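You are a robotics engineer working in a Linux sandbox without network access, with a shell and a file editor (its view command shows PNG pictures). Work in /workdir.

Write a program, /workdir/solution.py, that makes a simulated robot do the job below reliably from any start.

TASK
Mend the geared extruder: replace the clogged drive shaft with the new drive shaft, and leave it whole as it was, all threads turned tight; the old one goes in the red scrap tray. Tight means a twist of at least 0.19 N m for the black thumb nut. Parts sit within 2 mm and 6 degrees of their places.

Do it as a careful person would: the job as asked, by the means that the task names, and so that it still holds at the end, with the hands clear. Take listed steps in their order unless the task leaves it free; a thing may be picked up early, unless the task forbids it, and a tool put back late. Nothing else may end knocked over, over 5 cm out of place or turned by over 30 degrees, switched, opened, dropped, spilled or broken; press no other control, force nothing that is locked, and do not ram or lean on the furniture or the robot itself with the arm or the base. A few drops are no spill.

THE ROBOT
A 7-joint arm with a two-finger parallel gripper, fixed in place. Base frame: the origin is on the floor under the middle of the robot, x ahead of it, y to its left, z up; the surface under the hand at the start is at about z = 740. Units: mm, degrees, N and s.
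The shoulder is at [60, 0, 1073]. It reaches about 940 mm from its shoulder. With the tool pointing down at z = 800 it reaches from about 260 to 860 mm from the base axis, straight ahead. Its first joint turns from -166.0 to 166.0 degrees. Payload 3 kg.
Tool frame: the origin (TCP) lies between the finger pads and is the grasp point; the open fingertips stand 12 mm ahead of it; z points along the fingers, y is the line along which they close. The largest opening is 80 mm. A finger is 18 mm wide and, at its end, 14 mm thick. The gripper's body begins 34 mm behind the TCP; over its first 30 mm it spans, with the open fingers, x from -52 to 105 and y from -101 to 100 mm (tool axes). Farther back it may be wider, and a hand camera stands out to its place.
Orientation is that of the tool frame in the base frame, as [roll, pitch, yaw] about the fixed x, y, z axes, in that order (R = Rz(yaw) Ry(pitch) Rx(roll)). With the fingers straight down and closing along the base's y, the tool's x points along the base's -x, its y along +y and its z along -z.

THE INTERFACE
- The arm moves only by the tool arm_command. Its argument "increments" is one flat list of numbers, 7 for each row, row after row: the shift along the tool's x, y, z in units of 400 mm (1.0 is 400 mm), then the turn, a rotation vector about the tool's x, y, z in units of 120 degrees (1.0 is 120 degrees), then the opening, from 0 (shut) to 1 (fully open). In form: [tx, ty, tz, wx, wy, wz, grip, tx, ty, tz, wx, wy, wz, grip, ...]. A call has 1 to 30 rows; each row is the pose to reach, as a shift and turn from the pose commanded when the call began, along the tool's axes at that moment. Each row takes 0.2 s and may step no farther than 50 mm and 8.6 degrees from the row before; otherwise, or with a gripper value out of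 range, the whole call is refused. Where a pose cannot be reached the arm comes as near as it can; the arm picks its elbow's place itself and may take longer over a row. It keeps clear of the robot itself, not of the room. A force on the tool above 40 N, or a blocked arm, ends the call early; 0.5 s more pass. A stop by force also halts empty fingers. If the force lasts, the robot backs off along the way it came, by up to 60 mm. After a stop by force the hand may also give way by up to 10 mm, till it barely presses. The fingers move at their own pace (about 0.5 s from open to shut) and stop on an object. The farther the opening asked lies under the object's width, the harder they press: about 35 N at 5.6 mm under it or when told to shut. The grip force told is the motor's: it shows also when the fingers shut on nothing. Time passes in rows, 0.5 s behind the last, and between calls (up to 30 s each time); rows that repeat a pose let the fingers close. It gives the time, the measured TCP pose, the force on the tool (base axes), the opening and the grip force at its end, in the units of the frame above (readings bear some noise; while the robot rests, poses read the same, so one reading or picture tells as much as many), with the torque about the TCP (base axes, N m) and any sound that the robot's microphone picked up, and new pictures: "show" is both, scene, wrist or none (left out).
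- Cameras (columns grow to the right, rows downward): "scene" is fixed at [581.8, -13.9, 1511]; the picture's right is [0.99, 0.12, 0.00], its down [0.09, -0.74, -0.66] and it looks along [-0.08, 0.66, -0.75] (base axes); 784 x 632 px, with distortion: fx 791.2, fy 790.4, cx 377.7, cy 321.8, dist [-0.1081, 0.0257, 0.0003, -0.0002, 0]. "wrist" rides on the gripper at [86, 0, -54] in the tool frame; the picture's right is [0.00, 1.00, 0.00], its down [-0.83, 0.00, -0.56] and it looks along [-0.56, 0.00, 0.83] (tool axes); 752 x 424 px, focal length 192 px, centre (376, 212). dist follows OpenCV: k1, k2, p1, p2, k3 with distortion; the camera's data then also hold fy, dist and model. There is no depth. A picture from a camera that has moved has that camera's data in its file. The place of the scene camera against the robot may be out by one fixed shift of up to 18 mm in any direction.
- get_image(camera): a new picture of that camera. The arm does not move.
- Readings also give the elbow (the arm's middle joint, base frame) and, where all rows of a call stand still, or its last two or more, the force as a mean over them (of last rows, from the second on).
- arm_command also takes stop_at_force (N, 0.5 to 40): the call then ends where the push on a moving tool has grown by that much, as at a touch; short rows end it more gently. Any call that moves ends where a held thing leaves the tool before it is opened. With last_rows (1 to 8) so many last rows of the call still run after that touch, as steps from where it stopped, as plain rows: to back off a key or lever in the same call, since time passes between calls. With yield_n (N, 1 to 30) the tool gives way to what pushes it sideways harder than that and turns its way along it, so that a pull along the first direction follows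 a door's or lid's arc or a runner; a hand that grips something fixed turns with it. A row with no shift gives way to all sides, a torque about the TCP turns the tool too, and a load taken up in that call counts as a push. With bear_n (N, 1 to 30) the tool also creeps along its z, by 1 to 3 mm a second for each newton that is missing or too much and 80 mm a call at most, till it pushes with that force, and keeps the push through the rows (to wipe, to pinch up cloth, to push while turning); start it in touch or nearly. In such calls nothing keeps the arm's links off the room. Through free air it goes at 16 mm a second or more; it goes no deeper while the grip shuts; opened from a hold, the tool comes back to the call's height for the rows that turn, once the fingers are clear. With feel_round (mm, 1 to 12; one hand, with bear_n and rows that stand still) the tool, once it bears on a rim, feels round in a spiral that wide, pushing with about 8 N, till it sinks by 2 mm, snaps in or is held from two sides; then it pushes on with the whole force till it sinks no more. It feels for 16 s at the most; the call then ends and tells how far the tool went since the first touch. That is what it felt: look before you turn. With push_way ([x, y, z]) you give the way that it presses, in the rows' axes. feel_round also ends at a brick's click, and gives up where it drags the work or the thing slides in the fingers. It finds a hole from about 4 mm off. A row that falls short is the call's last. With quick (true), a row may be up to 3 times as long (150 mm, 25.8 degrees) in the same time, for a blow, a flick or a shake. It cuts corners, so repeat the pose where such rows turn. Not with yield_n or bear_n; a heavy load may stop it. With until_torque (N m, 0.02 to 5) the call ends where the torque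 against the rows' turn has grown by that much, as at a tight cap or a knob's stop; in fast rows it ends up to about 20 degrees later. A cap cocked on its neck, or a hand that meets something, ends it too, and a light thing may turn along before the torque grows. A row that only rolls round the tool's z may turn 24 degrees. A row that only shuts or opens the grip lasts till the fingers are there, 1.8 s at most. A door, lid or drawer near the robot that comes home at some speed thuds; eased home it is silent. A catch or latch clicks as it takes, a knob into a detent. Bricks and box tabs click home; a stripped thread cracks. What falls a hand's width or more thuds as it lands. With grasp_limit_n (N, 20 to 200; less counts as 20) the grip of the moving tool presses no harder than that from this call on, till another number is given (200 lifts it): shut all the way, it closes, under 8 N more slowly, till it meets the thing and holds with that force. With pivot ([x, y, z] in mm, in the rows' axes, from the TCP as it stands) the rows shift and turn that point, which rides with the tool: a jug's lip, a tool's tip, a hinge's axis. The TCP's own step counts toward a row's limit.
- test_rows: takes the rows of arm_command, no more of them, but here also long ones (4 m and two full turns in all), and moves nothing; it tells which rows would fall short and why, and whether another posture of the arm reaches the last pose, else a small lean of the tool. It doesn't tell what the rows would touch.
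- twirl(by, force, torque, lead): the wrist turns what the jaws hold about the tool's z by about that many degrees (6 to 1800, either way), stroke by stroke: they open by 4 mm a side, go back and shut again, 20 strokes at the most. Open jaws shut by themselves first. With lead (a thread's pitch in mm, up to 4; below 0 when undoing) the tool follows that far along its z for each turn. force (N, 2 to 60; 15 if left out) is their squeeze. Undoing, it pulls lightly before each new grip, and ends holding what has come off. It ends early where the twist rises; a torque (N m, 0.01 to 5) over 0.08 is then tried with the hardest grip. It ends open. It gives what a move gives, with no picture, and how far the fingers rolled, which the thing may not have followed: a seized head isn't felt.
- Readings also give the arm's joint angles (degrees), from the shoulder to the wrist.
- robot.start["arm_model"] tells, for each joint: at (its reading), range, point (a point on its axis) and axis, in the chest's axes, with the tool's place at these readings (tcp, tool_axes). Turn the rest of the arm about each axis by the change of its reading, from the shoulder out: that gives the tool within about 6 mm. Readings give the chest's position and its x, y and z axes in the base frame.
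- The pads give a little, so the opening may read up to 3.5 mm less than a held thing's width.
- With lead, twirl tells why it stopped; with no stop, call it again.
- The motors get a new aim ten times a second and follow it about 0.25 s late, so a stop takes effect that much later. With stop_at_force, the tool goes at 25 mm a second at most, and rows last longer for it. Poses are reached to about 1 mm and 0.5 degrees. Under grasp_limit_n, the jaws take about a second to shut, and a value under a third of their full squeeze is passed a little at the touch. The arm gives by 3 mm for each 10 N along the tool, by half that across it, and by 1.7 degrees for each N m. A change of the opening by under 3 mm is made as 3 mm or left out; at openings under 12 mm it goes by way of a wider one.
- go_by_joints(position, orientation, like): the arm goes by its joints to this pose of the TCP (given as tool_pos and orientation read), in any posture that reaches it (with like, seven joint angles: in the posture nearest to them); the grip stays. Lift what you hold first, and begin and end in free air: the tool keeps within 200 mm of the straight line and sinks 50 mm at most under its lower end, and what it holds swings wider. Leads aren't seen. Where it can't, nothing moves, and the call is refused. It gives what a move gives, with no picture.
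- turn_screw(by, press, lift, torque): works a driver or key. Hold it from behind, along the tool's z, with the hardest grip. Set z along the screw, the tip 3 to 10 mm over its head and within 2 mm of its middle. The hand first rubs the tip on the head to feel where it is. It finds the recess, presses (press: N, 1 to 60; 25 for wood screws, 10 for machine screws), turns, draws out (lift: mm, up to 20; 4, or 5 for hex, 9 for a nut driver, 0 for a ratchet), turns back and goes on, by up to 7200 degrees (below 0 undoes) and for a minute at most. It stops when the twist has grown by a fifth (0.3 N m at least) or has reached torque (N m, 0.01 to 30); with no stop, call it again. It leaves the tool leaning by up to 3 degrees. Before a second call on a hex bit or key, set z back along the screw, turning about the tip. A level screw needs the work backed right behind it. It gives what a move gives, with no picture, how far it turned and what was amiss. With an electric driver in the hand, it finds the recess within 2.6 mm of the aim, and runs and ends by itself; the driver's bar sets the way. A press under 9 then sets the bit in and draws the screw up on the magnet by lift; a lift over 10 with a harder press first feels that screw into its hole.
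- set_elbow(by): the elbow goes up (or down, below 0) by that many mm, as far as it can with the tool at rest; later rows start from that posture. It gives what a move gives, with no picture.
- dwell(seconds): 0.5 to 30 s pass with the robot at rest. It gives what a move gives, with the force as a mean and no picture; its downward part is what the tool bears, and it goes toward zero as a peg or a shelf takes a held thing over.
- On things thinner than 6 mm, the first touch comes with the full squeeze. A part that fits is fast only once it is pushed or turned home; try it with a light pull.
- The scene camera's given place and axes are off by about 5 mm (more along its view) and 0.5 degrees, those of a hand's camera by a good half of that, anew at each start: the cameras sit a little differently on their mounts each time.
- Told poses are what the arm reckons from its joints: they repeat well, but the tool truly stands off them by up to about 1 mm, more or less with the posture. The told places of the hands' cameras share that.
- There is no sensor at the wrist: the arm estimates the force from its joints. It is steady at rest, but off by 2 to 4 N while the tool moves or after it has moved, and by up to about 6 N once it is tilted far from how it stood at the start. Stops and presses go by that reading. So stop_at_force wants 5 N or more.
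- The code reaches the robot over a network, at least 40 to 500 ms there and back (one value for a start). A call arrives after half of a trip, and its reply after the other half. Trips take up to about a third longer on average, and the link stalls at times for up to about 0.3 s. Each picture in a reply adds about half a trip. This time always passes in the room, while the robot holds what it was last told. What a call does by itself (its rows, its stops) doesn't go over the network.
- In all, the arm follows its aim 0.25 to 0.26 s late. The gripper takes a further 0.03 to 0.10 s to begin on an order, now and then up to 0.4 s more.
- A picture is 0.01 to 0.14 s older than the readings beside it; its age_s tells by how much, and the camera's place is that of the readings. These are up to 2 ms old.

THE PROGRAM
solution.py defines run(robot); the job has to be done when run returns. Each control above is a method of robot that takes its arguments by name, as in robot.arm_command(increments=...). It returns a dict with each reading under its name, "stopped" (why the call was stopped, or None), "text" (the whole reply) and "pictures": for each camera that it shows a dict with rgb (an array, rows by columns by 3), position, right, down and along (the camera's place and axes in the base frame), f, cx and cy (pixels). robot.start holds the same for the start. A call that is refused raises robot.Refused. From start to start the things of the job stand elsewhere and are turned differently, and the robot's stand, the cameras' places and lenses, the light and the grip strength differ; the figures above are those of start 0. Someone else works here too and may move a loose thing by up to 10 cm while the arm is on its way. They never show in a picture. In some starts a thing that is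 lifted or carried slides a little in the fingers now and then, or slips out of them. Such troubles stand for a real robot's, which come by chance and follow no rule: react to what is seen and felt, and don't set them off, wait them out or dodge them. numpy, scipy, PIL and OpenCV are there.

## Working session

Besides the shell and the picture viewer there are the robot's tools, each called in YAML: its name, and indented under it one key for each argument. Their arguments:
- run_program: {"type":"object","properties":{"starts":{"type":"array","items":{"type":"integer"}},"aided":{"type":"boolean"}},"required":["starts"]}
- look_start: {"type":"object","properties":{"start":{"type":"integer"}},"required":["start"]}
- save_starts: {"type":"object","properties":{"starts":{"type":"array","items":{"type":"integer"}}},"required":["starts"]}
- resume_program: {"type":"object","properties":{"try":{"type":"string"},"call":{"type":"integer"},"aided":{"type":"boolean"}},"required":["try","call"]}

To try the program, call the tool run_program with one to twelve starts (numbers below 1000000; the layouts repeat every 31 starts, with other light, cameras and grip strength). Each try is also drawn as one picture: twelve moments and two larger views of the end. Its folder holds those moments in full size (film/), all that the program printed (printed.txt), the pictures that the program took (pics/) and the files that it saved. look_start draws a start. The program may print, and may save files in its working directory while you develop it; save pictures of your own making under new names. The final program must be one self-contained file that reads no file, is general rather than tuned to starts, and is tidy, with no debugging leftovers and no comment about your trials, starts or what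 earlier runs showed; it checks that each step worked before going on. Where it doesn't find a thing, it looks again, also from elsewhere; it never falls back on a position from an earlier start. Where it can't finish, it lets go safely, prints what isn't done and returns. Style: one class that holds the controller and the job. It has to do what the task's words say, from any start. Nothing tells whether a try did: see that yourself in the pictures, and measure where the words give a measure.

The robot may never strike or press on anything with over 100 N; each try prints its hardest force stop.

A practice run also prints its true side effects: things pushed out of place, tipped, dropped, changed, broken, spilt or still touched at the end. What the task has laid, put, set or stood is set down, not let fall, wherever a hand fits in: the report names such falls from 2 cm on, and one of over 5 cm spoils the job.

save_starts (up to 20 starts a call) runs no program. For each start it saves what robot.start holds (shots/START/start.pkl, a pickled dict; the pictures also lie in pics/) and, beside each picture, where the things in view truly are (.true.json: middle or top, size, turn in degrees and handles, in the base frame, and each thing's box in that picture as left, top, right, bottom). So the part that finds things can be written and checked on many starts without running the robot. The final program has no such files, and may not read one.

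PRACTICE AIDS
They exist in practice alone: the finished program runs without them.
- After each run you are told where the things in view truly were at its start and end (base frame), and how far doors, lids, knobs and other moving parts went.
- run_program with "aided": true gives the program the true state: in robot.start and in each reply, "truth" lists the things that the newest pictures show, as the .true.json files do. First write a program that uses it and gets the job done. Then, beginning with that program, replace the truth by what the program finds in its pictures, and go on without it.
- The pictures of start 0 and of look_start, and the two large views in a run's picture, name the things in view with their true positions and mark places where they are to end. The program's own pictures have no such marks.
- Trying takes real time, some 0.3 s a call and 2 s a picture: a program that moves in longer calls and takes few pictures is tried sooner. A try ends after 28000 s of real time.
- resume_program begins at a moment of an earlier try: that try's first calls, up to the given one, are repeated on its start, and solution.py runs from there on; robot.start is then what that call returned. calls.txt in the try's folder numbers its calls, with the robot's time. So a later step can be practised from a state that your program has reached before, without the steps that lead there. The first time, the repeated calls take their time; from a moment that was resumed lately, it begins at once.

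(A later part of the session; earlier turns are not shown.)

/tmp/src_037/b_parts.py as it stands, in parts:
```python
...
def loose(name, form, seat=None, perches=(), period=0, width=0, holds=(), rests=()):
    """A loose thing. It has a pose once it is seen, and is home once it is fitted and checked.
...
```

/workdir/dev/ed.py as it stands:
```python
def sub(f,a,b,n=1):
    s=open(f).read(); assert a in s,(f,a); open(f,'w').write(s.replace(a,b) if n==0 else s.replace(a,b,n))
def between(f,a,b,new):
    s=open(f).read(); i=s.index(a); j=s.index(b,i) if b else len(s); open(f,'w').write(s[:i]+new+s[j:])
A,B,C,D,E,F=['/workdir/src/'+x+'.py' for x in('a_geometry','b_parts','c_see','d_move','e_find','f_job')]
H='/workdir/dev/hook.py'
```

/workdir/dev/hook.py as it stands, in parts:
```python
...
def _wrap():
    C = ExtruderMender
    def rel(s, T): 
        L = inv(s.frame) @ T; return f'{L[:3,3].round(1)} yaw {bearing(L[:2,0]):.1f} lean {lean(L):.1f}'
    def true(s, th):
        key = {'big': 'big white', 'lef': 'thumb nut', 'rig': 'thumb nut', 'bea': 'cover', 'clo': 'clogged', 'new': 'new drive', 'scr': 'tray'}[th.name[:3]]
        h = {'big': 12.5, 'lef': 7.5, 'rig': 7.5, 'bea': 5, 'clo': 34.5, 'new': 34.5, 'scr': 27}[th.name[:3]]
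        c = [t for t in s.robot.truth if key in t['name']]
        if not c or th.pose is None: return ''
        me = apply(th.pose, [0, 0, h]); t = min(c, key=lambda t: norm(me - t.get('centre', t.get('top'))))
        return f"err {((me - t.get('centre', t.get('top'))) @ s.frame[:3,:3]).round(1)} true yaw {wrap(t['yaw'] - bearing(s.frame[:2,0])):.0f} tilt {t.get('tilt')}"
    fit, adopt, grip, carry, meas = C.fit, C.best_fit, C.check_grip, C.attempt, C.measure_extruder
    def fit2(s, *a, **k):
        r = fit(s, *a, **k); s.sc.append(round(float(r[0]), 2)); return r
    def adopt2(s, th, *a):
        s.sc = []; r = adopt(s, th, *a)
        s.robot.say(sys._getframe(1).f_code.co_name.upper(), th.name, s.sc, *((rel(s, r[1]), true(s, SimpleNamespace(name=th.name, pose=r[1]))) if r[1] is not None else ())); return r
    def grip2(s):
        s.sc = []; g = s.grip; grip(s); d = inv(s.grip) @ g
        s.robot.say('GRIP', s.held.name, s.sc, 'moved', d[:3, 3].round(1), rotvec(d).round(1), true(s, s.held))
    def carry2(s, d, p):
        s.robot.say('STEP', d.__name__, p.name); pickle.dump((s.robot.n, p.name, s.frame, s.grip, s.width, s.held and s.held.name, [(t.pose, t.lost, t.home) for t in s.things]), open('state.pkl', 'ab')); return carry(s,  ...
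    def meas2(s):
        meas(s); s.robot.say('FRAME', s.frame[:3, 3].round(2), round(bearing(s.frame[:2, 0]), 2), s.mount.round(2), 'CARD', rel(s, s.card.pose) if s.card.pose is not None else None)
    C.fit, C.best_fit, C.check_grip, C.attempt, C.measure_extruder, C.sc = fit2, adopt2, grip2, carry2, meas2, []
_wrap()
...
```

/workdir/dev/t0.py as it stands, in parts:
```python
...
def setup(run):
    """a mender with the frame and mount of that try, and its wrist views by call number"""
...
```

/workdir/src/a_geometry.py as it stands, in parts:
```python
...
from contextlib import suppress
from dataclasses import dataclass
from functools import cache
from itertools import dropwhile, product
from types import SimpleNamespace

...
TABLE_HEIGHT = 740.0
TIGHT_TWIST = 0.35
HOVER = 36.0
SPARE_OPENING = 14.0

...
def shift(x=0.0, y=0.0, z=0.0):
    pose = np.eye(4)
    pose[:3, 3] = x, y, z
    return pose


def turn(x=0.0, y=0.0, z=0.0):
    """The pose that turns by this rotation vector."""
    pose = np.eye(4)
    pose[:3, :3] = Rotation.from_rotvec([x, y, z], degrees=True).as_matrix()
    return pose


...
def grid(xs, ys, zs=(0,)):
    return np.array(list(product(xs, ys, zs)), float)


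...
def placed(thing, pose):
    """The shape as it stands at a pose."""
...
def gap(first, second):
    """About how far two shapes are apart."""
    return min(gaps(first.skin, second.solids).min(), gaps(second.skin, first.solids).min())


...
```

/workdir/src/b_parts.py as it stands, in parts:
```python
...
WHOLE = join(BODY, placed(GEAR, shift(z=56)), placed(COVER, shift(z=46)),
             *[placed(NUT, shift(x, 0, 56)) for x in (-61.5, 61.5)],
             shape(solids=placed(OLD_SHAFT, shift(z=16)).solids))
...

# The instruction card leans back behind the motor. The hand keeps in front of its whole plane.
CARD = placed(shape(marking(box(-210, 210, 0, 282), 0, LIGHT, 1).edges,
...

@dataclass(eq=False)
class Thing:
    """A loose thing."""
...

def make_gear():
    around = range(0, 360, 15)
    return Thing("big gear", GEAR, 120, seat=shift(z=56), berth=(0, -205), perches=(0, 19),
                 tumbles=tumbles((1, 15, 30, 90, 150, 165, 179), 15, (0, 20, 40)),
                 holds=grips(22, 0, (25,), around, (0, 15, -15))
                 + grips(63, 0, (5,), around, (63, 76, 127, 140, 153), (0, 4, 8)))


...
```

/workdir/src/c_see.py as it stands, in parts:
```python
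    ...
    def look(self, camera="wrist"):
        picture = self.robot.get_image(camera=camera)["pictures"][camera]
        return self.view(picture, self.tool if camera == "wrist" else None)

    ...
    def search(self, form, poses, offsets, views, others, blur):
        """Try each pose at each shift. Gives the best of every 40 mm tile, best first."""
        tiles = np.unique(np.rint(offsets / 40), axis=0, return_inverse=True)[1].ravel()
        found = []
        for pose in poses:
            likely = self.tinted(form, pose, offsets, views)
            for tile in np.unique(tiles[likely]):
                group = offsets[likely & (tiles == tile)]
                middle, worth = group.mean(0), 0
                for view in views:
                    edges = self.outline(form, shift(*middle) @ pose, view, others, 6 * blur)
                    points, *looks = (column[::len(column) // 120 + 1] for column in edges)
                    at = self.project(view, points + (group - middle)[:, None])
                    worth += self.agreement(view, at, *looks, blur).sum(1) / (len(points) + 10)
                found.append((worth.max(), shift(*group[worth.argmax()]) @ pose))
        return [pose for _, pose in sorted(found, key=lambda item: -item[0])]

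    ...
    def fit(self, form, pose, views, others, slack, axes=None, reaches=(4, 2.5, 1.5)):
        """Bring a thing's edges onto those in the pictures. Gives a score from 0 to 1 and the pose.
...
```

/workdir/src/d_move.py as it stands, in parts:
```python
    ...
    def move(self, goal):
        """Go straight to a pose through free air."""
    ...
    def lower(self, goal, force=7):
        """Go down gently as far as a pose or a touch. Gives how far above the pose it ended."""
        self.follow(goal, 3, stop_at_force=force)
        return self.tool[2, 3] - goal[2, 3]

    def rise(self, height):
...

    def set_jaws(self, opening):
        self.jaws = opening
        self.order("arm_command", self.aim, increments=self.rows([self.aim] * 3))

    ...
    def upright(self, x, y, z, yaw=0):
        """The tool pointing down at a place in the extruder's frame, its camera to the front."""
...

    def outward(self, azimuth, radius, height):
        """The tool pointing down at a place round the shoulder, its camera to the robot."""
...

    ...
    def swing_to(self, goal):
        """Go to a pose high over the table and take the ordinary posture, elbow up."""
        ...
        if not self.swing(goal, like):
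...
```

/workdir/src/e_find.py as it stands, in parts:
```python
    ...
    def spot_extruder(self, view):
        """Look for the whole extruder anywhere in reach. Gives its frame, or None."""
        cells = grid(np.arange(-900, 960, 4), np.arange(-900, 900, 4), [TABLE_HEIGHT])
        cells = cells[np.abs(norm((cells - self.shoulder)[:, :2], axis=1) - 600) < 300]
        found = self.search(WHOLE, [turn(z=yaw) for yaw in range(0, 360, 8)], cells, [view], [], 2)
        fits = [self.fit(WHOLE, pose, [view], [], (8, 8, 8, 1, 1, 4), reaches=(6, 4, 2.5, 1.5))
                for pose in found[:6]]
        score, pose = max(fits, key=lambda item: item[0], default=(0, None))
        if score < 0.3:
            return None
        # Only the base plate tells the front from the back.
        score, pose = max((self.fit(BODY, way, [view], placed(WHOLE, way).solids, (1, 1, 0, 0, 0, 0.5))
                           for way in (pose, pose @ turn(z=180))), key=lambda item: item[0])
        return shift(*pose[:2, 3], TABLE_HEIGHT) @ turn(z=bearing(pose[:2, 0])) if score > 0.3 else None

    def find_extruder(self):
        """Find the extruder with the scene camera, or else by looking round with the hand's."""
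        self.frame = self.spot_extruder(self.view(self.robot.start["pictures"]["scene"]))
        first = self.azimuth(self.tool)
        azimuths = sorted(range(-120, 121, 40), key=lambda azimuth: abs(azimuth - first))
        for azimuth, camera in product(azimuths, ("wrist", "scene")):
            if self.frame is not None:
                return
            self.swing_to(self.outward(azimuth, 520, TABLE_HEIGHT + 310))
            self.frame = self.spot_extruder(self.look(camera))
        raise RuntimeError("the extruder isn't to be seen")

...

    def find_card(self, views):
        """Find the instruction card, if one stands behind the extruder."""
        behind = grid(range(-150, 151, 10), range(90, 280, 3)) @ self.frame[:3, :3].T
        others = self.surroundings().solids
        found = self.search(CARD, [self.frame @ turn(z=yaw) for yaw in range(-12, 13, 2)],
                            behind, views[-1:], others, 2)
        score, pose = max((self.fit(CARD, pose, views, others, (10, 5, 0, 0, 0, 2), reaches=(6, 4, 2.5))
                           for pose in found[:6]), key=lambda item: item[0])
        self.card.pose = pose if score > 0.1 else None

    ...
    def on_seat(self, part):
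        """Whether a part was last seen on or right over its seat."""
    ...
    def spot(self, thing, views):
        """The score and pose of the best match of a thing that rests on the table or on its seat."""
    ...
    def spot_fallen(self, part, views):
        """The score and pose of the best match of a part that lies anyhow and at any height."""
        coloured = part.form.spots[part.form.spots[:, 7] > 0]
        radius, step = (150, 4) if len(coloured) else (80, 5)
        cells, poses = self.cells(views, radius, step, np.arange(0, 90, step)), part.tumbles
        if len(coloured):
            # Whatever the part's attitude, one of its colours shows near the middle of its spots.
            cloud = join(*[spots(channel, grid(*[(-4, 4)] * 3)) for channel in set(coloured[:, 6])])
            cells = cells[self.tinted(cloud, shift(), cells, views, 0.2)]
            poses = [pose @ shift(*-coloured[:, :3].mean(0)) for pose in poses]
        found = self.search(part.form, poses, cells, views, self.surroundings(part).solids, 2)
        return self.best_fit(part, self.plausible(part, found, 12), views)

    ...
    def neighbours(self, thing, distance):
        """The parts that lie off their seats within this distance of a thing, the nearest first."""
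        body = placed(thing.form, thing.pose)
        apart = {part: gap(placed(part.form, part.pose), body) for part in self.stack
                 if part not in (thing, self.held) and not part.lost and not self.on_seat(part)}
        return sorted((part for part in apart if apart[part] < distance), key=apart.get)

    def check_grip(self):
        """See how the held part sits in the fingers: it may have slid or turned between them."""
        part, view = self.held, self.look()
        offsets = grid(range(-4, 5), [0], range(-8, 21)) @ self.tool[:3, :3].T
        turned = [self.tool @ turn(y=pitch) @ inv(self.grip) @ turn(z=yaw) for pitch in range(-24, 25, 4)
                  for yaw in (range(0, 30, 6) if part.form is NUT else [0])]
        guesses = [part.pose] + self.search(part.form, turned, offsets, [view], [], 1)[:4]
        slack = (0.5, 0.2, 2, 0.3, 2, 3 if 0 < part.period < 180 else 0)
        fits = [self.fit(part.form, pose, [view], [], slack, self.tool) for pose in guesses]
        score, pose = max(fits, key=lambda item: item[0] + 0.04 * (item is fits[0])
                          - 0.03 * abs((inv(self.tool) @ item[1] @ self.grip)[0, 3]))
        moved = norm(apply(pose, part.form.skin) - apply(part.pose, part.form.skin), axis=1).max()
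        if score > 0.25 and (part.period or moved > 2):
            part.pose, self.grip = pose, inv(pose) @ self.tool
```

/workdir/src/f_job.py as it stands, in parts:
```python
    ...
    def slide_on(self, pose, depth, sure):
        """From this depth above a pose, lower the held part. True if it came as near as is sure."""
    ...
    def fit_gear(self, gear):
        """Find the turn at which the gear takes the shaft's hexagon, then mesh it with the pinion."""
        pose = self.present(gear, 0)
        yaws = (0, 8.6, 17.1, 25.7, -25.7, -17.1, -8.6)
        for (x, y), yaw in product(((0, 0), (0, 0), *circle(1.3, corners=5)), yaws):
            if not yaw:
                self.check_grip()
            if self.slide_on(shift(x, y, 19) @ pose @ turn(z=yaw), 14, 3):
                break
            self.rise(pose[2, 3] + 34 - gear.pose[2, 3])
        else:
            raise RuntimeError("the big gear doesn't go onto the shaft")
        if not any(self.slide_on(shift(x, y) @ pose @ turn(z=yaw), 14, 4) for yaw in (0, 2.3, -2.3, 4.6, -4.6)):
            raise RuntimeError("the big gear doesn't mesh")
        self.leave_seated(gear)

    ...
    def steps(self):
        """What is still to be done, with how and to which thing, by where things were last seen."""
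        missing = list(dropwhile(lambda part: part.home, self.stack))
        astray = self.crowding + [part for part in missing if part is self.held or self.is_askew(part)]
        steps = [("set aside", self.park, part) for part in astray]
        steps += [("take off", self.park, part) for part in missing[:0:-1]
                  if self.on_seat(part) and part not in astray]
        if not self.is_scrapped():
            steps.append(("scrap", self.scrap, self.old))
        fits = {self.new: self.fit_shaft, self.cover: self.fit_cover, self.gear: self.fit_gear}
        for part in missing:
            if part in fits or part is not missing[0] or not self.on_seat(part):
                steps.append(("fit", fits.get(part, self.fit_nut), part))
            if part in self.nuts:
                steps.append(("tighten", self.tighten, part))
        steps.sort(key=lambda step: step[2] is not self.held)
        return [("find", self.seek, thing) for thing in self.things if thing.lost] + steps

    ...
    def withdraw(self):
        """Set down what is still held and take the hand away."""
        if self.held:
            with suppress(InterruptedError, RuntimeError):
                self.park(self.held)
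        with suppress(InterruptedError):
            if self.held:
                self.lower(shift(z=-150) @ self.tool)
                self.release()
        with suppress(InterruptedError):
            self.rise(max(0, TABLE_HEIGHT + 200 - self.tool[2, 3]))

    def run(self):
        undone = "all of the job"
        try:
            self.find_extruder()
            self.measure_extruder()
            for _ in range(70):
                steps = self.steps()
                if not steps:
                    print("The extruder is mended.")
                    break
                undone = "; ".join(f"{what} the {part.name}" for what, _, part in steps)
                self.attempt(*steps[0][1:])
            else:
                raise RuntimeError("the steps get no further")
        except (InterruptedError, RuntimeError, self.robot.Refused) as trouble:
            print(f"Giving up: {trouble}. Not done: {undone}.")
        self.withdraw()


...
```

run_program:
  starts: [62,63,64,65,66,67,68,69]
  aided: true

```text
start 62: the program ran to its end; ended at 1157 s after 268 calls; force stops 0; side effects: none; picture: runs/050_start62/film.png
truly, at the start (base frame, mm): idler bearing middle [543.0, 543.0, 775.0], turned -45.0 degrees; new drive shaft middle [370.0, 605.0, 775.0], turned -26.0 degrees; green bearing cover middle [559.0, 559.0, 791.0], turned -45.0 degrees; small white gear middle [587.0, 587.0, 807.0], turned 45.0 degrees; big white gear middle [559.0, 559.0, 808.0], turned -45.0 degrees; black thumb nut middle [515.0, 602.0, 803.0], turned -45.0 degrees; black thumb nut middle [602.0, 515.0, 803.0], turned -45.0 degrees; clogged drive shaft middle [559.0, 559.0, 790.0], turned -45.0 degrees; red scrap tray top [714.0, 424.0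, 744.0], turned -45.0 degrees
truly, at the end (base frame, mm): idler bearing middle [543.0, 543.0, 775.0], turned -45.0 degrees; new drive shaft middle [559.0, 559.0, 790.0], turned -48.0 degrees; green bearing cover middle [559.0, 559.0, 791.0], turned -45.0 degrees; small white gear middle [587.0, 587.0, 807.0], turned 46.0 degrees; big white gear middle [559.0, 559.0, 808.0], turned -46.0 degrees; black thumb nut middle [515.0, 602.0, 803.0], turned 101.0 degrees; black thumb nut middle [602.0, 515.0, 803.0], turned 97.0 degrees; clogged drive shaft middle [710.0, 417.0, 753.0], turned -44.0 degrees; red scrap tray top [714.0, 424.0, 744.0], turned -45.0 degrees; orange shaft holder middle [449.0, 689.0, 747.0], turned -45.0 degrees; red scrap tray middle [714.0, 424.0, 754.0], turned -45.0 degrees; leaflet middle [716.0, 787.0, 873.0], turned -45.0 degrees; narrow terminal block middle [328.0, 789.0, 754.0], turned -45.0 degrees; wide terminal block middle [304.0, 813.0, 754.0], turned -45.0 degrees; white thumb nut middle [382.0, 870.0, 747.0], turned -45.0 degrees; white plug holder middle [290.0, 827.0, 745.0], turned -45.0 degrees
truly, parts that move: brown pizza box inner wall turns from 90 (shut) to 0 (open) degrees: 0 at the start, 0 to 0 on the way, 0 at the end; brown pizza box wall top turns from 90 (shut) to 0 (open) degrees: -0 at the start, -0 to -0 on the way, -0 at the end; brown pizza box left front ear turns from 90 (shut) to 0 (open) degrees: -0 at the start, -0 to -0 on the way, -0 at the end; brown pizza box front wall turns from 90 (shut) to 0 (open) degrees: -0 at the start, -0 to -0 on the way, -0 at the end; brown pizza box left side turns from 90 (shut) to 0 (open) degrees: 0 at the start, 0 to 0 on the way, 0 at the end; brown pizza box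 right front ear turns from 90 (shut) to 0 (open) degrees: -0 at the start, -0 to -0 on the way, -0 at the end
Mishap: the big gear slipped out of the fingers.
The extruder is mended.
t 1157.1 calls 268 cpu 105

start 63: the program ran to its end; ended at 1110 s after 247 calls; force stops 0; side effects: none; picture: runs/050_start63/film.png
truly, at the start (base frame, mm): idler bearing middle [472.0, -614.0, 775.0], turned -135.0 degrees; new drive shaft middle [353.0, -661.0, 775.0], turned -140.0 degrees; green bearing cover middle [488.0, -629.0, 791.0], turned -135.0 degrees; small white gear middle [517.0, -658.0, 807.0], turned -45.0 degrees; big white gear middle [488.0, -629.0, 808.0], turned -135.0 degrees; black thumb nut middle [532.0, -585.0, 803.0], turned -135.0 degrees; black thumb nut middle [444.0, -673.0, 803.0], turned -135.0 degrees; clogged drive shaft middle [488.0, -629.0, 790.0], turned -135.0 degrees; red scrap tray top [354.0, -785.0, 744.0], turned -135.0 degrees
truly, at the end (base frame, mm): idler bearing middle [472.0, -614.0, 775.0], turned -135.0 degrees; new drive shaft middle [488.0, -630.0, 790.0], turned -135.0 degrees; green bearing cover middle [487.0, -630.0, 791.0], turned -135.0 degrees; small white gear middle [517.0, -658.0, 807.0], turned -45.0 degrees; big white gear middle [488.0, -630.0, 808.0], turned -135.0 degrees; black thumb nut middle [532.0, -585.0, 803.0], turned 36.0 degrees; black thumb nut middle [444.0, -673.0, 803.0], turned 4.0 degrees; clogged drive shaft middle [350.0, -780.0, 753.0], turned -135.0 degrees; red scrap tray top [354.0, -785.0, 744.0], turned -135.0 degrees; orange shaft holder middle [619.0, -520.0, 747.0], turned -135.0 degrees; leaflet middle [703.0, -744.0, 873.0], turned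 -142.0 degrees; red scrap tray middle [354.0, -785.0, 754.0], turned -135.0 degrees; narrow terminal block middle [718.0, -399.0, 754.0], turned -135.0 degrees; wide terminal block middle [742.0, -375.0, 754.0], turned -135.0 degrees; white thumb nut middle [799.0, -453.0, 747.0], turned -135.0 degrees; white plug holder middle [757.0, -361.0, 745.0], turned -135.0 degrees
truly, parts that move: brown pizza box inner wall turns from 90 (shut) to 0 (open) degrees: 0 at the start, 0 to 0 on the way, 0 at the end; brown pizza box wall top turns from 90 (shut) to 0 (open) degrees: -0 at the start, -0 to -0 on the way, -0 at the end; brown pizza box right front ear turns from 90 (shut) to 0 (open) degrees: -0 at the start, -0 to -0 on the way, -0 at the end; brown pizza box left front ear turns from 90 (shut) to 0 (open) degrees: -0 at the start, -0 to -0 on the way, -0 at the end; brown pizza box front wall turns from 90 (shut) to 0 (open) degrees: -0 at the start, -0 to -0 on the way, -0 at the end
Mishap: the big gear isn't where it was last seen.
The extruder is mended.
t 1109.9 calls 247 cpu 76

start 64: the program ran to its end; ended at 1115 s after 255 calls; force stops 0; side effects: none; picture: runs/050_start64/film.png
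truly, at the start (base frame, mm): idler bearing middle [543.0, 543.0, 775.0], turned -45.0 degrees; new drive shaft middle [687.0, 515.0, 775.0], turned 162.0 degrees; green bearing cover middle [559.0, 559.0, 791.0], turned -45.0 degrees; small white gear middle [587.0, 587.0, 807.0], turned 45.0 degrees; big white gear middle [559.0, 559.0, 808.0], turned -45.0 degrees; black thumb nut middle [515.0, 602.0, 803.0], turned -45.0 degrees; black thumb nut middle [602.0, 515.0, 803.0], turned -45.0 degrees; clogged drive shaft middle [559.0, 559.0, 790.0], turned -45.0 degrees; red scrap tray top [714.0, 424.0, 744.0], turned -45.0 degrees
truly, at the end (base frame, mm): idler bearing middle [543.0, 543.0, 775.0], turned -45.0 degrees; new drive shaft middle [559.0, 558.0, 790.0], turned -171.0 degrees; green bearing cover middle [558.0, 558.0, 791.0], turned -45.0 degrees; small white gear middle [587.0, 587.0, 807.0], turned 45.0 degrees; big white gear middle [559.0, 559.0, 808.0], turned -45.0 degrees; black thumb nut middle [515.0, 602.0, 803.0], turned 70.0 degrees; black thumb nut middle [602.0, 515.0, 803.0], turned 96.0 degrees; clogged drive shaft middle [705.0, 415.0, 753.0], turned -45.0 degrees; red scrap tray top [715.0, 425.0, 744.0], turned -45.0 degrees; orange shaft holder middle [449.0, 689.0, 747.0], turned -45.0 degrees; red scrap tray middle [715.0, 425.0, 754.0], turned -45.0 degrees; leaflet middle [706.0, 824.0, 873.0], turned -59.0 degrees; narrow terminal block middle [328.0, 789.0, 754.0], turned -45.0 degrees; wide terminal block middle [304.0, 813.0, 754.0], turned -45.0 degrees; white thumb nut middle [382.0, 870.0, 747.0], turned -45.0 degrees; white plug holder middle [290.0, 827.0, 745.0], turned -45.0 degrees
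truly, parts that move: brown pizza box inner wall turns from 90 (shut) to 0 (open) degrees: 0 at the start, 0 to 0 on the way, 0 at the end; brown pizza box wall top turns from 90 (shut) to 0 (open) degrees: -0 at the start, -0 to -0 on the way, -0 at the end; brown pizza box left front ear turns from 90 (shut) to 0 (open) degrees: -0 at the start, -0 to -0 on the way, -0 at the end; brown pizza box front wall turns from 90 (shut) to 0 (open) degrees: -0 at the start, -0 to -0 on the way, -0 at the end; brown pizza box right front ear turns from 90 (shut) to 0 (open) degrees: -0 at the start, -0 to -0 on the way, -0 at the end; brown pizza box left side turns from 90 (shut) to 0 (open) degrees: 0 at the start, 0 to 0 on the way, 0 at the end
The extruder is mended.
t 1115.3 calls 255 cpu 56

start 65: the program ran to its end; ended at 1153 s after 250 calls; force stops 0; side effects: none; picture: runs/050_start65/film.png
truly, at the start (base frame, mm): idler bearing middle [543.0, 543.0, 775.0], turned -45.0 degrees; new drive shaft middle [554.0, 423.0, 775.0], turned 88.0 degrees; green bearing cover middle [559.0, 559.0, 791.0], turned -45.0 degrees; small white gear middle [587.0, 587.0, 807.0], turned 45.0 degrees; big white gear middle [559.0, 559.0, 808.0], turned -45.0 degrees; black thumb nut middle [515.0, 602.0, 803.0], turned -45.0 degrees; black thumb nut middle [602.0, 515.0, 803.0], turned -45.0 degrees; clogged drive shaft middle [559.0, 559.0, 790.0], turned -45.0 degrees; red scrap tray top [714.0, 424.0, 744.0], turned -45.0 degrees; orange shaft holder middle [449.0, 689.0, 747.0], turned -45.0 degrees
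truly, at the end (base frame, mm): idler bearing middle [543.0, 543.0, 775.0], turned -45.0 degrees; new drive shaft middle [559.0, 559.0, 790.0], turned 79.0 degrees; green bearing cover middle [559.0, 559.0, 791.0], turned -45.0 degrees; small white gear middle [587.0, 587.0, 807.0], turned 45.0 degrees; big white gear middle [559.0, 559.0, 808.0], turned -45.0 degrees; black thumb nut middle [515.0, 602.0, 803.0], turned 66.0 degrees; black thumb nut middle [602.0, 515.0, 803.0], turned 126.0 degrees; clogged drive shaft middle [710.0, 419.0, 753.0], turned -45.0 degrees; red scrap tray top [714.0, 424.0, 744.0], turned -45.0 degrees; orange shaft holder middle [449.0, 689.0, 747.0], turned -45.0 degrees; red scrap tray middle [714.0, 424.0, 754.0], turned -45.0 degrees; leaflet middle [691.0, 818.0, 873.0], turned -43.0 degrees; narrow terminal block middle [328.0, 789.0, 754.0], turned -45.0 degrees; wide terminal block middle [304.0, 813.0, 754.0], turned -45.0 degrees; white thumb nut middle [382.0, 870.0, 747.0], turned -45.0 degrees; white plug holder middle [290.0, 827.0, 745.0], turned -45.0 degrees
truly, parts that move: brown pizza box inner wall turns from 90 (shut) to 0 (open) degrees: 0 at the start, 0 to 0 on the way, 0 at the end; brown pizza box wall top turns from 90 (shut) to 0 (open) degrees: -0 at the start, -0 to -0 on the way, -0 at the end; brown pizza box left front ear turns from 90 (shut) to 0 (open) degrees: -0 at the start, -0 to -0 on the way, -0 at the end; brown pizza box front wall turns from 90 (shut) to 0 (open) degrees: -0 at the start, -0 to -0 on the way, -0 at the end; brown pizza box left side turns from 90 (shut) to 0 (open) degrees: 0 at the start, 0 to 0 on the way, 0 at the end; brown pizza box right front ear turns from 90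 (shut) to 0 (open) degrees: -0 at the start, -0 to -0 on the way, -0 at the end
The extruder is mended.
t 1152.6 calls 250 cpu 58

start 66: the program ran to its end; ended at 1084 s after 247 calls; force stops 0; side effects: none; picture: runs/050_start66/film.png
truly, at the start (base frame, mm): idler bearing middle [578.0, 508.0, 775.0], turned -45.0 degrees; new drive shaft middle [445.0, 523.0, 775.0], turned 12.0 degrees; green bearing cover middle [594.0, 523.0, 791.0], turned -45.0 degrees; small white gear middle [623.0, 552.0, 807.0], turned 45.0 degrees; big white gear middle [594.0, 523.0, 808.0], turned -45.0 degrees; black thumb nut middle [550.0, 567.0, 803.0], turned -45.0 degrees; black thumb nut middle [638.0, 479.0, 803.0], turned -45.0 degrees; clogged drive shaft middle [594.0, 523.0, 790.0], turned -45.0 degrees; red scrap tray top [717.0, 428.0, 744.0], turned 153.0 degrees; brown pizza box right front ear middle [769.0, 85.0, 741.0], turned to -0.0 degrees (shut 90.0, open 0.0); brown pizza box right side middle [849.0, 5.0, 741.0], turned to 0.0 degrees (shut 90.0, open 0.0); brown pizza box inner wall middle [806.0, 198.0, 741.0], turned to 0.0 degrees (shut 90.0, open 0.0); brown pizza box wall top middle [825.0, 179.0, 741.0], turned to -0.0 degrees (shut 90.0, open 0.0); brown pizza box front wall middle [845.0, 159.0, 741.0], turned to -0.0 degrees (shut 90.0, open 0.0)
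truly, at the end (base frame, mm): idler bearing middle [578.0, 508.0, 775.0], turned -45.0 degrees; new drive shaft middle [594.0, 523.0, 790.0], turned 13.0 degrees; green bearing cover middle [594.0, 524.0, 791.0], turned -45.0 degrees; small white gear middle [623.0, 552.0, 807.0], turned 51.0 degrees; big white gear middle [595.0, 523.0, 808.0], turned -46.0 degrees; black thumb nut middle [550.0, 567.0, 803.0], turned 125.0 degrees; black thumb nut middle [638.0, 479.0, 803.0], turned 95.0 degrees; clogged drive shaft middle [718.0, 428.0, 753.0], turned -27.0 degrees; red scrap tray top [717.0, 428.0, 744.0], turned 153.0 degrees; red scrap tray middle [717.0, 428.0, 754.0], turned 153.0 degrees; orange shaft holder middle [484.0, 654.0, 747.0], turned -45.0 degrees; leaflet middle [725.0, 739.0, 873.0], turned -54.0 degrees; narrow terminal block middle [363.0, 754.0, 754.0], turned -45.0 degrees; wide terminal block middle [339.0, 778.0, 754.0], turned -45.0 degrees; white thumb nut middle [417.0, 834.0, 747.0], turned -45.0 degrees; white plug holder middle [325.0, 792.0, 745.0], turned -45.0 degrees
truly, parts that move: brown pizza box right front ear turns from 90 (shut) to 0 (open) degrees: -0 at the start, -0 to -0 on the way, -0 at the end; brown pizza box right side turns from 90 (shut) to 0 (open) degrees: 0 at the start, 0 to 0 on the way, 0 at the end; brown pizza box inner wall turns from 90 (shut) to 0 (open) degrees: 0 at the start, 0 to 0 on the way, 0 at the end; brown pizza box wall top turns from 90 (shut) to 0 (open) degrees: -0 at the start, -0 to -0 on the way, -0 at the end; brown pizza box front wall turns from 90 (shut) to 0 (open) degrees: -0 at the start, -0 to -0 on the way, -0 at the end; brown pizza box left front ear turns from 90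 (shut) to 0 (open) degrees: -0 at the start, -0 to -0 on the way, -0 at the end
The extruder is mended.
t 1083.9 calls 247 cpu 79

start 67: the program ran to its end; ended at 1187 s after 265 calls; force stops 0; side effects: none; picture: runs/050_start67/film.png
truly, at the start (base frame, mm): idler bearing middle [50.0, 668.0, 775.0], turned 0.0 degrees; new drive shaft middle [174.0, 739.0, 775.0], turned 55.0 degrees; green bearing cover middle [50.0, 690.0, 791.0], turned 0.0 degrees; small white gear middle [50.0, 731.0, 807.0], turned 90.0 degrees; big white gear middle [50.0, 690.0, 808.0], turned 0.0 degrees; black thumb nut middle [-12.0, 690.0, 803.0], turned 0.0 degrees; black thumb nut middle [112.0, 690.0, 803.0], turned 0.0 degrees; clogged drive shaft middle [50.0, 690.0, 790.0], turned 0.0 degrees; red scrap tray top [255.0, 705.0, 744.0], turned 0.0 degrees
truly, at the end (base frame, mm): idler bearing middle [50.0, 668.0, 775.0], turned 0.0 degrees; new drive shaft middle [50.0, 690.0, 790.0], turned 58.0 degrees; green bearing cover middle [51.0, 691.0, 791.0], turned 0.0 degrees; small white gear middle [50.0, 731.0, 807.0], turned 97.0 degrees; big white gear middle [50.0, 690.0, 808.0], turned -2.0 degrees; black thumb nut middle [-12.0, 690.0, 803.0], turned 112.0 degrees; black thumb nut middle [112.0, 690.0, 803.0], turned 142.0 degrees; clogged drive shaft middle [255.0, 705.0, 753.0], turned 1.0 degrees; red scrap tray top [255.0, 705.0, 744.0], turned 0.0 degrees; orange shaft holder middle [-120.0, 705.0, 747.0], turned 0.0 degrees; red scrap tray middle [255.0, 705.0, 754.0], turned 0.0 degrees; leaflet middle [97.0, 957.0, 873.0], turned -2.0 degrees; narrow terminal block middle [-276.0, 690.0, 754.0], turned 0.0 degrees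; wide terminal block middle [-310.0, 690.0, 754.0], turned 0.0 degrees; white thumb nut middle [-295.0, 785.0, 747.0], turned 0.0 degrees; white plug holder middle [-330.0, 690.0, 745.0], turned 0.0 degrees
truly, parts that move: brown pizza box inner wall turns from 90 (shut) to 0 (open) degrees: 0 at the start, 0 to 0 on the way, 0 at the end; brown pizza box wall top turns from 90 (shut) to 0 (open) degrees: -0 at the start, -0 to -0 on the way, -0 at the end; brown pizza box left front ear turns from 90 (shut) to 0 (open) degrees: -0 at the start, -0 to -0 on the way, -0 at the end; brown pizza box front wall turns from 90 (shut) to 0 (open) degrees: -0 at the start, -0 to -0 on the way, -0 at the end; brown pizza box right front ear turns from 90 (shut) to 0 (open) degrees: -0 at the start, -0 to -0 on the way, -0 at the end; brown pizza box left side turns from 90 (shut) to 0 (open) degrees: 0 at the start, 0 to 0 on the way, 0 at the end
Mishap: the big gear isn't where it was last seen.
The extruder is mended.
t 1186.9 calls 265 cpu 74

start 68: the program ran to its end; ended at 1189 s after 256 calls; force stops 0; side effects: none; picture: runs/050_start68/film.png
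truly, at the start (base frame, mm): idler bearing middle [100.0, 718.0, 775.0], turned 0.0 degrees; new drive shaft middle [-50.0, 693.0, 775.0], turned -102.0 degrees; green bearing cover middle [100.0, 740.0, 791.0], turned 0.0 degrees; small white gear middle [100.0, 781.0, 807.0], turned 90.0 degrees; big white gear middle [100.0, 740.0, 808.0], turned 0.0 degrees; black thumb nut middle [38.0, 740.0, 803.0], turned 0.0 degrees; black thumb nut middle [162.0, 740.0, 803.0], turned 0.0 degrees; clogged drive shaft middle [100.0, 740.0, 790.0], turned 0.0 degrees; red scrap tray top [112.0, 634.0, 744.0], turned -75.0 degrees; red scrap tray middle [112.0, 634.0, 754.0], turned -75.0 degrees; orange shaft holder middle [-70.0, 755.0, 747.0], turned 0.0 degrees
truly, at the end (base frame, mm): idler bearing middle [100.0, 718.0, 775.0], turned 0.0 degrees; new drive shaft middle [100.0, 740.0, 790.0], turned -122.0 degrees; green bearing cover middle [100.0, 741.0, 791.0], turned 0.0 degrees; small white gear middle [100.0, 781.0, 807.0], turned 90.0 degrees; big white gear middle [100.0, 740.0, 808.0], turned 0.0 degrees; black thumb nut middle [38.0, 740.0, 803.0], turned 140.0 degrees; black thumb nut middle [162.0, 740.0, 803.0], turned 110.0 degrees; clogged drive shaft middle [108.0, 632.0, 753.0], turned -74.0 degrees; red scrap tray top [112.0, 634.0, 744.0], turned -75.0 degrees; red scrap tray middle [112.0, 634.0, 754.0], turned -75.0 degrees; orange shaft holder middle [-70.0, 755.0, 747.0], turned 0.0 degrees; leaflet middle [125.0, 1014.0, 873.0], turned -3.0 degrees; narrow terminal block middle [-226.0, 740.0, 754.0], turned 0.0 degrees; wide terminal block middle [-260.0, 740.0, 754.0], turned 0.0 degrees; white thumb nut middle [-245.0, 835.0, 747.0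], turned 0.0 degrees; white plug holder middle [-280.0, 740.0, 745.0], turned 0.0 degrees
truly, parts that move: brown pizza box inner wall turns from 90 (shut) to 0 (open) degrees: 0 at the start, 0 to 0 on the way, 0 at the end; brown pizza box wall top turns from 90 (shut) to 0 (open) degrees: -0 at the start, -0 to -0 on the way, -0 at the end; brown pizza box left front ear turns from 90 (shut) to 0 (open) degrees: -0 at the start, -0 to -0 on the way, -0 at the end; brown pizza box front wall turns from 90 (shut) to 0 (open) degrees: -0 at the start, -0 to -0 on the way, -0 at the end; brown pizza box right front ear turns from 90 (shut) to 0 (open) degrees: -0 at the start, -0 to -0 on the way, -0 at the end
The extruder is mended.
t 1189.1 calls 256 cpu 91

start 69: the program ran to its end; ended at 1265 s after 269 calls; force stops 0; side effects: none; picture: runs/050_start69/film.png
truly, at the start (base frame, mm): idler bearing middle [150.0, 718.0, 775.0], turned 0.0 degrees; new drive shaft middle [183.0, 592.0, 775.0], turned 177.0 degrees; green bearing cover middle [150.0, 740.0, 791.0], turned 0.0 degrees; small white gear middle [150.0, 780.0, 807.0], turned 90.0 degrees; big white gear middle [150.0, 740.0, 808.0], turned 0.0 degrees; black thumb nut middle [88.0, 740.0, 803.0], turned 0.0 degrees; black thumb nut middle [212.0, 740.0, 803.0], turned 0.0 degrees; clogged drive shaft middle [150.0, 740.0, 790.0], turned 0.0 degrees; red scrap tray top [355.0, 755.0, 744.0], turned 0.0 degrees; red scrap tray middle [355.0, 755.0, 754.0], turned 0.0 degrees
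truly, at the end (base frame, mm): idler bearing middle [150.0, 718.0, 775.0], turned 0.0 degrees; new drive shaft middle [150.0, 740.0, 790.0], turned 171.0 degrees; green bearing cover middle [150.0, 741.0, 791.0], turned 0.0 degrees; small white gear middle [150.0, 780.0, 807.0], turned 90.0 degrees; big white gear middle [150.0, 740.0, 808.0], turned 0.0 degrees; black thumb nut middle [88.0, 740.0, 803.0], turned 171.0 degrees; black thumb nut middle [212.0, 740.0, 803.0], turned 138.0 degrees; clogged drive shaft middle [387.0, 755.0, 753.0], turned -13.0 degrees; red scrap tray top [365.0, 755.0, 744.0], turned 5.0 degrees; leaflet middle [191.0, 974.0, 873.0], turned -6.0 degrees; orange shaft holder middle [-20.0, 755.0, 747.0], turned 0.0 degrees; red scrap tray middle [365.0, 755.0, 754.0], turned 5.0 degrees; narrow terminal block middle [-176.0, 740.0, 754.0], turned 0.0 degrees; wide terminal block middle [-210.0, 740.0, 754.0], turned 0.0 degrees; white thumb nut middle [-195.0, 835.0, 747.0], turned 0.0 degrees; white plug holder middle [-230.0, 740.0, 745.0], turned 0.0 degrees
truly, parts that move: brown pizza box inner wall turns from 90 (shut) to 0 (open) degrees: 0 at the start, 0 to 0 on the way, 0 at the end; brown pizza box wall top turns from 90 (shut) to 0 (open) degrees: -0 at the start, -0 to -0 on the way, -0 at the end; brown pizza box right front ear turns from 90 (shut) to 0 (open) degrees: -0 at the start, -0 to -0 on the way, -0 at the end; brown pizza box left front ear turns from 90 (shut) to 0 (open) degrees: -0 at the start, -0 to -0 on the way, -0 at the end; brown pizza box front wall turns from 90 (shut) to 0 (open) degrees: -0 at the start, -0 to -0 on the way, -0 at the end
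Mishap: the left thumb nut slipped out of the fingers.
Mishap: the clogged drive shaft slipped out of the fingers.
Mishap: the clogged drive shaft slipped out of the fingers.
Mishap: the arm fell short of a pose.
The extruder is mended.
t 1265.3 calls 269 cpu 88
```

```bash
cd /workdir; dev/lg 050_start69 190 | sed -n '/STEP scrap/,/STEP fit_shaft/p'; sed -n '/STEP scrap/,/STEP fit_shaft/p' runs/050_start69/log.txt | grep -B4 "fell short" | cut -c1-250
```

```text
80 t508 STEP scrap clogged shaft
83 t512 CONFIRM clogged shaft [0.5, 0.49] [ 0.5 0.3 16. ] yaw -0.1 lean 0.0 err [0.2 0.1 0.5] true yaw 0 tilt 0
85 t517 low [-0.4 -0.1 71.4] q7 14.4 F [-0.6, -1.3, 1.0] op 21.6 
87 t519 test_rows every row is in reach
88 t521 SAY Mishap: the clogged shaft slipped out of the fingers.
88 t521 STEP seek clogged shaft
95 t534 SPOT clogged shaft [0.26, 0.25, 0.19, 0.17, 0.23, 0.4, 0.16, 0.16, 0.48] [ 0.2 0.2 16. ] yaw 1.5 lean 0.0 err [ 0.8 -0. 0.5] true yaw -22 tilt 0
95 t534 STEP scrap clogged shaft
98 t551 CONFIRM clogged shaft [0.49, 0.49] [-0.1 0.3 16. ] yaw 1.4 lean 0.0 err [0.6 0.1 0.5] true yaw -22 tilt 0
100 t557 low [-1.1 0. 72.1] q7 13.6 F [-0.3, 1.5, 0.6] op 21.2 
102 t558 test_rows every row is in reach
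104 t563 SAY Mishap: the clogged shaft slipped out of the fingers.
104 t563 STEP seek clogged shaft
111 t577 SPOT clogged shaft [0.47, 0.22, 0.21, 0.18, 0.14, 0.15, 0.15, 0.15, 0.15] [159.5 -3.1 9.6] yaw 99.6 lean 91.4 err [ 1.2 0. -0.3] true yaw 1 tilt 90
111 t577 STEP scrap clogged shaft
114 t590 CONFIRM clogged shaft [0.61, 0.58] [159.3 -3. 8.4] yaw 137.3 lean 90.2 err [ 0.5 0.1 -0.7] true yaw 1 tilt 90
116 t596 low [160.7 -60.8 14.9] q7 -9.8 F [-0.9, 0.3, 0.6] op 21.0 
120 t600 CONFIRM scrap tray [0.02, 0.54, 0.52, 0.54] [214.1 23.4 0. ] yaw 4.7 lean 0.0 err [-0.2 8. 13. ] true yaw 5 tilt 0
121 t602 SAY Mishap: the arm fell short of a pose.
121 t602 STEP scrap clogged shaft
125 t610 CONFIRM scrap tray [0.4, 0.56, 0.66, 0.66] [215.3 14.7 0. ] yaw 4.5 lean 0.0 err [ 1. -0.7 13. ] true yaw 5 tilt 0
127 t612 GRIP clogged shaft [0.48] moved [-0. -0. 0.] [ 0. -0. 0.] err [0.7 0.2 0.1] true yaw 167 tilt 60
129 t617 low [219. 30.5 40.4] q7 -173.2 F [-0.6, -0.2, 1.9] op 5.9 TOUCH 
138 t634 SPOT clogged shaft [0.46, 0.26, 0.26, 0.17, 0.3, 0.16, 0.33, 0.23, 0.14] [228.1 -18. 14.2] yaw -169.7 lean 91.4 err [-0.3 0.1 0.4] true yaw -13 tilt 90
138 t634 STEP fit_shaft new shaft
118 t599    move>follow arm_c [160.6 -61.4  67.7] q7 -10.4 F [0.2, 0.0, -1.2] op 5.9  
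119 t600    move>follow arm_c [204.6  -6.9  67.1] q7 -15.7 F [0.0, -0.4, -1.4] op 5.9  
120 t600 CONFIRM scrap tray [0.02, 0.54, 0.52, 0.54] [214.1  23.4   0. ] yaw 4.7 lean 0.0 err [-0.2  8.  13. ] true yaw 5 tilt 0
121 t602    move>follow arm_c [214.4  -3.1  67.5] q7 -22.0 F [-2.0, -1.6, 0.5] op 5.9  
121 t602 SAY Mishap: the arm fell short of a pose.
```

```bash
cd /workdir/dev; cp -r ../src /tmp/src_050; python3 - <<'EOF'
from ed import *
sub(A,"from dataclasses import dataclass\n","")
between(B,'''@dataclass(eq=False)''','''def make_gear''','''def loose(name, form, period=0, clarity=0.65, seat=None, berth=(0, -150), perches=(0,), rests=(),
          falls=(), holds=()):
    """A loose thing.

    period: the turn about its z after which it is the same; 0 if it is round
    clarity: the score of a good match in a picture
    seat: its place in the extruder's frame
    berth: where it is best set aside, so that no part is carried over another
    perches: the heights at which it can rest on or over its seat
    rests, falls: how else than upright it can lie on the table, and how anywhere after a fall
    holds: how it can be gripped

    It also carries where it was last seen (pose), whether it has to be looked for (lost),
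    how often a step with it went wrong (mishaps) and whether it is fitted and checked (home).
    """
    return SimpleNamespace(**locals(), pose=None, lost=False, mishaps=0, home=False)


''')
sub(B,"Thing(","loose(",0); sub(B,"tumbles=tumbles","falls=tumbles",0); sub(E,"part.tumbles","part.falls")
between(E,'''        apart = {part''','''    def check_grip''','''        apart = [(gap(placed(part.form, part.pose), body), part) for part in self.stack
                 if part not in (thing, self.held) and not part.lost and not self.on_seat(part)]
        return [part for space, part in sorted(apart, key=FIRST) if space < distance]

''')
sub(A,"from types import","from operator import itemgetter\nfrom types import")
sub(A,"UP = np","FIRST = itemgetter(0)\nUP = np")
sub(E,"key=lambda item: item[0],","key=FIRST,",0); sub(E,"key=lambda item: item[0])","key=FIRST)",0)
sub(C,"key=lambda item: -item[0])","key=FIRST, reverse=True)")
between(F,'''        fits = {self.new''','''        steps.sort''','''        fits = [self.fit_shaft, self.fit_cover, self.fit_nut, self.fit_nut, self.fit_gear]
        for part in missing:
            started = part in self.nuts and part is missing[0] and self.on_seat(part)
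            if not started:
                steps.append(("fit", fits[self.stack.index(part)], part))
            if part in self.nuts:
                steps.append(("tighten", self.tighten, part))
''')
sub(F,'''        if not any(self.slide_on(shift(x, y) @ pose @ turn(z=yaw), 14, 4) for yaw in (0, 2.3, -2.3, 4.6, -4.6)):
''','''        pose = shift(x, y) @ pose
        for yaw in (HEX_PLAY, -HEX_PLAY):
            self.move(shift(z=15) @ pose @ turn(z=yaw) @ self.grip)
        if not any(self.slide_on(pose @ turn(z=yaw), 14, 4) for yaw in (0, 2.3, -2.3, 4.6, -4.6)):
''')
sub(F,'''"""Find the turn at which the gear takes the shaft's hexagon, then mesh it with the pinion."""''','''"""Find the turn at which the gear takes the shaft's hexagon, rock it so that the shaft
        stands in the middle of its play, and mesh it with the pinion.
        """''')
sub(A,"HOVER = 36.0\n","HEX_PLAY = 10.0\nHOVER = 36.0\n")
between(E,'''    def find_extruder(self):''','''    def find_card''','''    def overviews(self):
        """The first picture of the scene, then new ones of both cameras with the arm elsewhere."""
        yield self.view(self.robot.start["pictures"]["scene"])
        first = self.azimuth(self.tool)
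        for azimuth in sorted(range(-120, 121, 40), key=lambda azimuth: abs(azimuth - first)):
            self.swing_to(self.outward(azimuth, 520, TABLE_HEIGHT + 310))
            yield self.look()
            yield self.look("scene")

    def find_extruder(self):
        """Look for the extruder until a closer look bears a sighting out."""
        for view in self.overviews():
            self.frame = self.spot_extruder(view)
            if self.frame is not None:
                try:
                    return self.measure_extruder()
                except InterruptedError as mishap:
                    print(f"Mishap: {mishap}.")
                    self.mount = np.zeros(6)
                    self.rise_clear()
        raise RuntimeError("the extruder isn't to be seen")

    def fit_extruder(self, guess, views, slack, reaches):
        score, self.frame = self.fit(WHOLE, guess, views, [], slack, reaches=reaches)
        if score < 0.3:
            raise InterruptedError("the extruder isn't where it seemed to be")

    def measure_extruder(self):
        """Fix the extruder's frame and the wrist camera's mount from several views and a touch.

        Gives the views from close by.
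        """
        reach = norm((self.frame[:3, 3] - self.shoulder)[:2])
        self.swing_to(self.outward(self.azimuth(self.frame), reach - 170, TABLE_HEIGHT + 260))
        self.rise(-70)
        views, mount = [self.look()], (3, 3, 10, 0.5, 0.5, 0.5)
        near = grid(np.arange(-45, 45, 2.5), np.arange(-45, 45, 2.5))
        turned = [self.frame @ turn(z=yaw) for yaw in (-3, 0, 3)]
        found = self.search(WHOLE, turned, near, views, [], 1.5) or [self.frame]
        self.fit_extruder(found[0], views, (5, 5, 0, 0, 0, 3), (4, 2.5, 1.5))
        for place in ((20, 0, 125, -85), (-20, 0, 125, 85), (0, 20, 125)):
            self.move(self.upright(*place))
            views.append(self.look())
        self.fit_extruder(self.frame, views, (5, 5, 0, 0, 0, 3, *mount), (10, 6, 4, 2.5))
        self.jaws = 36
        self.move(self.upright(0, 0, 110))
        error = self.lower(self.upright(0, 0, ON_GEAR_DISC - 15)) - 15
        if not self.stopped:
            raise InterruptedError("the fingers don't feel the big gear")
        self.rise(HOVER)
        self.fit_extruder(shift(z=error) @ self.frame, views, (3, 3, 0, 0, 0, 2, *mount),
                          (6, 4, 2.5, 1.5))
        return views[1:]

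    def take_stock(self):
        """Find the extruder with its parts, and what stands round it."""
        views = self.find_extruder()
        for part in (self.gear, *self.nuts, self.cover, self.old):
            part.pose = self.frame @ part.seat
        self.find_card(views)
        for thing in (self.tray, self.new):
            score, pose = self.spot(thing, views)
            thing.pose, thing.lost = pose if score > 0.3 else None, score < 0.75

''')
sub(B,'''# The instruction card''','''# The tool's height when the fingertips stand on the big gear's disc.
ON_GEAR_DISC = 79.4

# The instruction card''')
sub(D,'''    def set_jaws''','''    def rise_clear(self):
        self.rise(max(0, TABLE_HEIGHT + 200 - self.tool[2, 3]))

    def set_jaws''')
sub(F,"            self.rise(max(0, TABLE_HEIGHT + 200 - self.tool[2, 3]))","            self.rise_clear()")
sub(F,'''            self.find_extruder()
            self.measure_extruder()
''','''            self.take_stock()
''')
sub(H,"C.attempt, C.measure_extruder\n","C.attempt, C.take_stock\n"); sub(H,"C.attempt, C.measure_extruder, C.sc","C.attempt, C.take_stock, C.sc")
EOF
cat > t32.py <<'EOF'
exec(open('/workdir/dev/t0.py').read())
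out=[]
for d in sorted(glob.glob('/workdir/runs/04[1-9]_*')+glob.glob('/workdir/runs/050_*')+glob.glob('/workdir/runs/03[3-7]_*'))[::2]:
    run=d.split('/')[-1]
    try: m,V=setup(run)
    except Exception as e: continue
    if m.frame is None: continue
    views=[V[k] for k in sorted(V)][:4]; F=m.frame; m.mount=np.zeros(6)
    a,F1=m.fit(WHOLE,F,views[:1],[],(5,5,0,0,0,3)); b,F2=m.fit(WHOLE,F1,views,[],(5,5,0,0,0,3,3,3,10,.5,.5,.5),reaches=(10,6,4,2.5))
    c,_=m.fit(WHOLE,F2,views,[],(3,3,0,0,0,2,3,3,10,.5,.5,.5),reaches=(6,4,2.5,1.5))
    print(run,round(a,2),round(b,2),round(c,2),end=' | ',flush=True)
EOF
OMP_NUM_THREADS=1 timeout 550 python3 t32.py
```

```text
035_start1 0.54 0.58 0.58 | 035_start12 0.47 0.54 0.54 | 035_start16 0.49 0.58 0.59 | 035_start23 0.55 0.56 0.57 | 037_start43 0.27 0.57 0.56 | 037_start49 0.41 0.59 0.59 | 037_start61 0.42 0.54 0.54 | 041_start61 0.4 0.53 0.55 | 042_start35 0.5 0.58 0.58 | 042_start38 0.55 0.57 0.58 | 042_start41 0.5 0.53 0.53 | 043_start35 0.54 0.58 0.57 | 043_start40 0.53 0.56 0.56 | 045_start34 0.5 0.58 0.57 | 045_start36 0.51 0.58 0.59 | 046_start36 0.52 0.59 0.59 | 046_start39 0.39 0.56 0.56 | 047_start36 0.51 0.59 0.6 | 047_start39 0.36 0.56 0.56 | 048_start36 0.52 0.59 0.59 | 049_start35 0.53 0.59 0.58 | 049_start41 0.49 0.51 0.51 | 050_start62 0.49 0.6 0.59 | 050_start64 0.53 0.57 0.56 | 050_start66 0.28 0.54 0.55 | 050_start68 0.32 0.57 0.57 | 
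```

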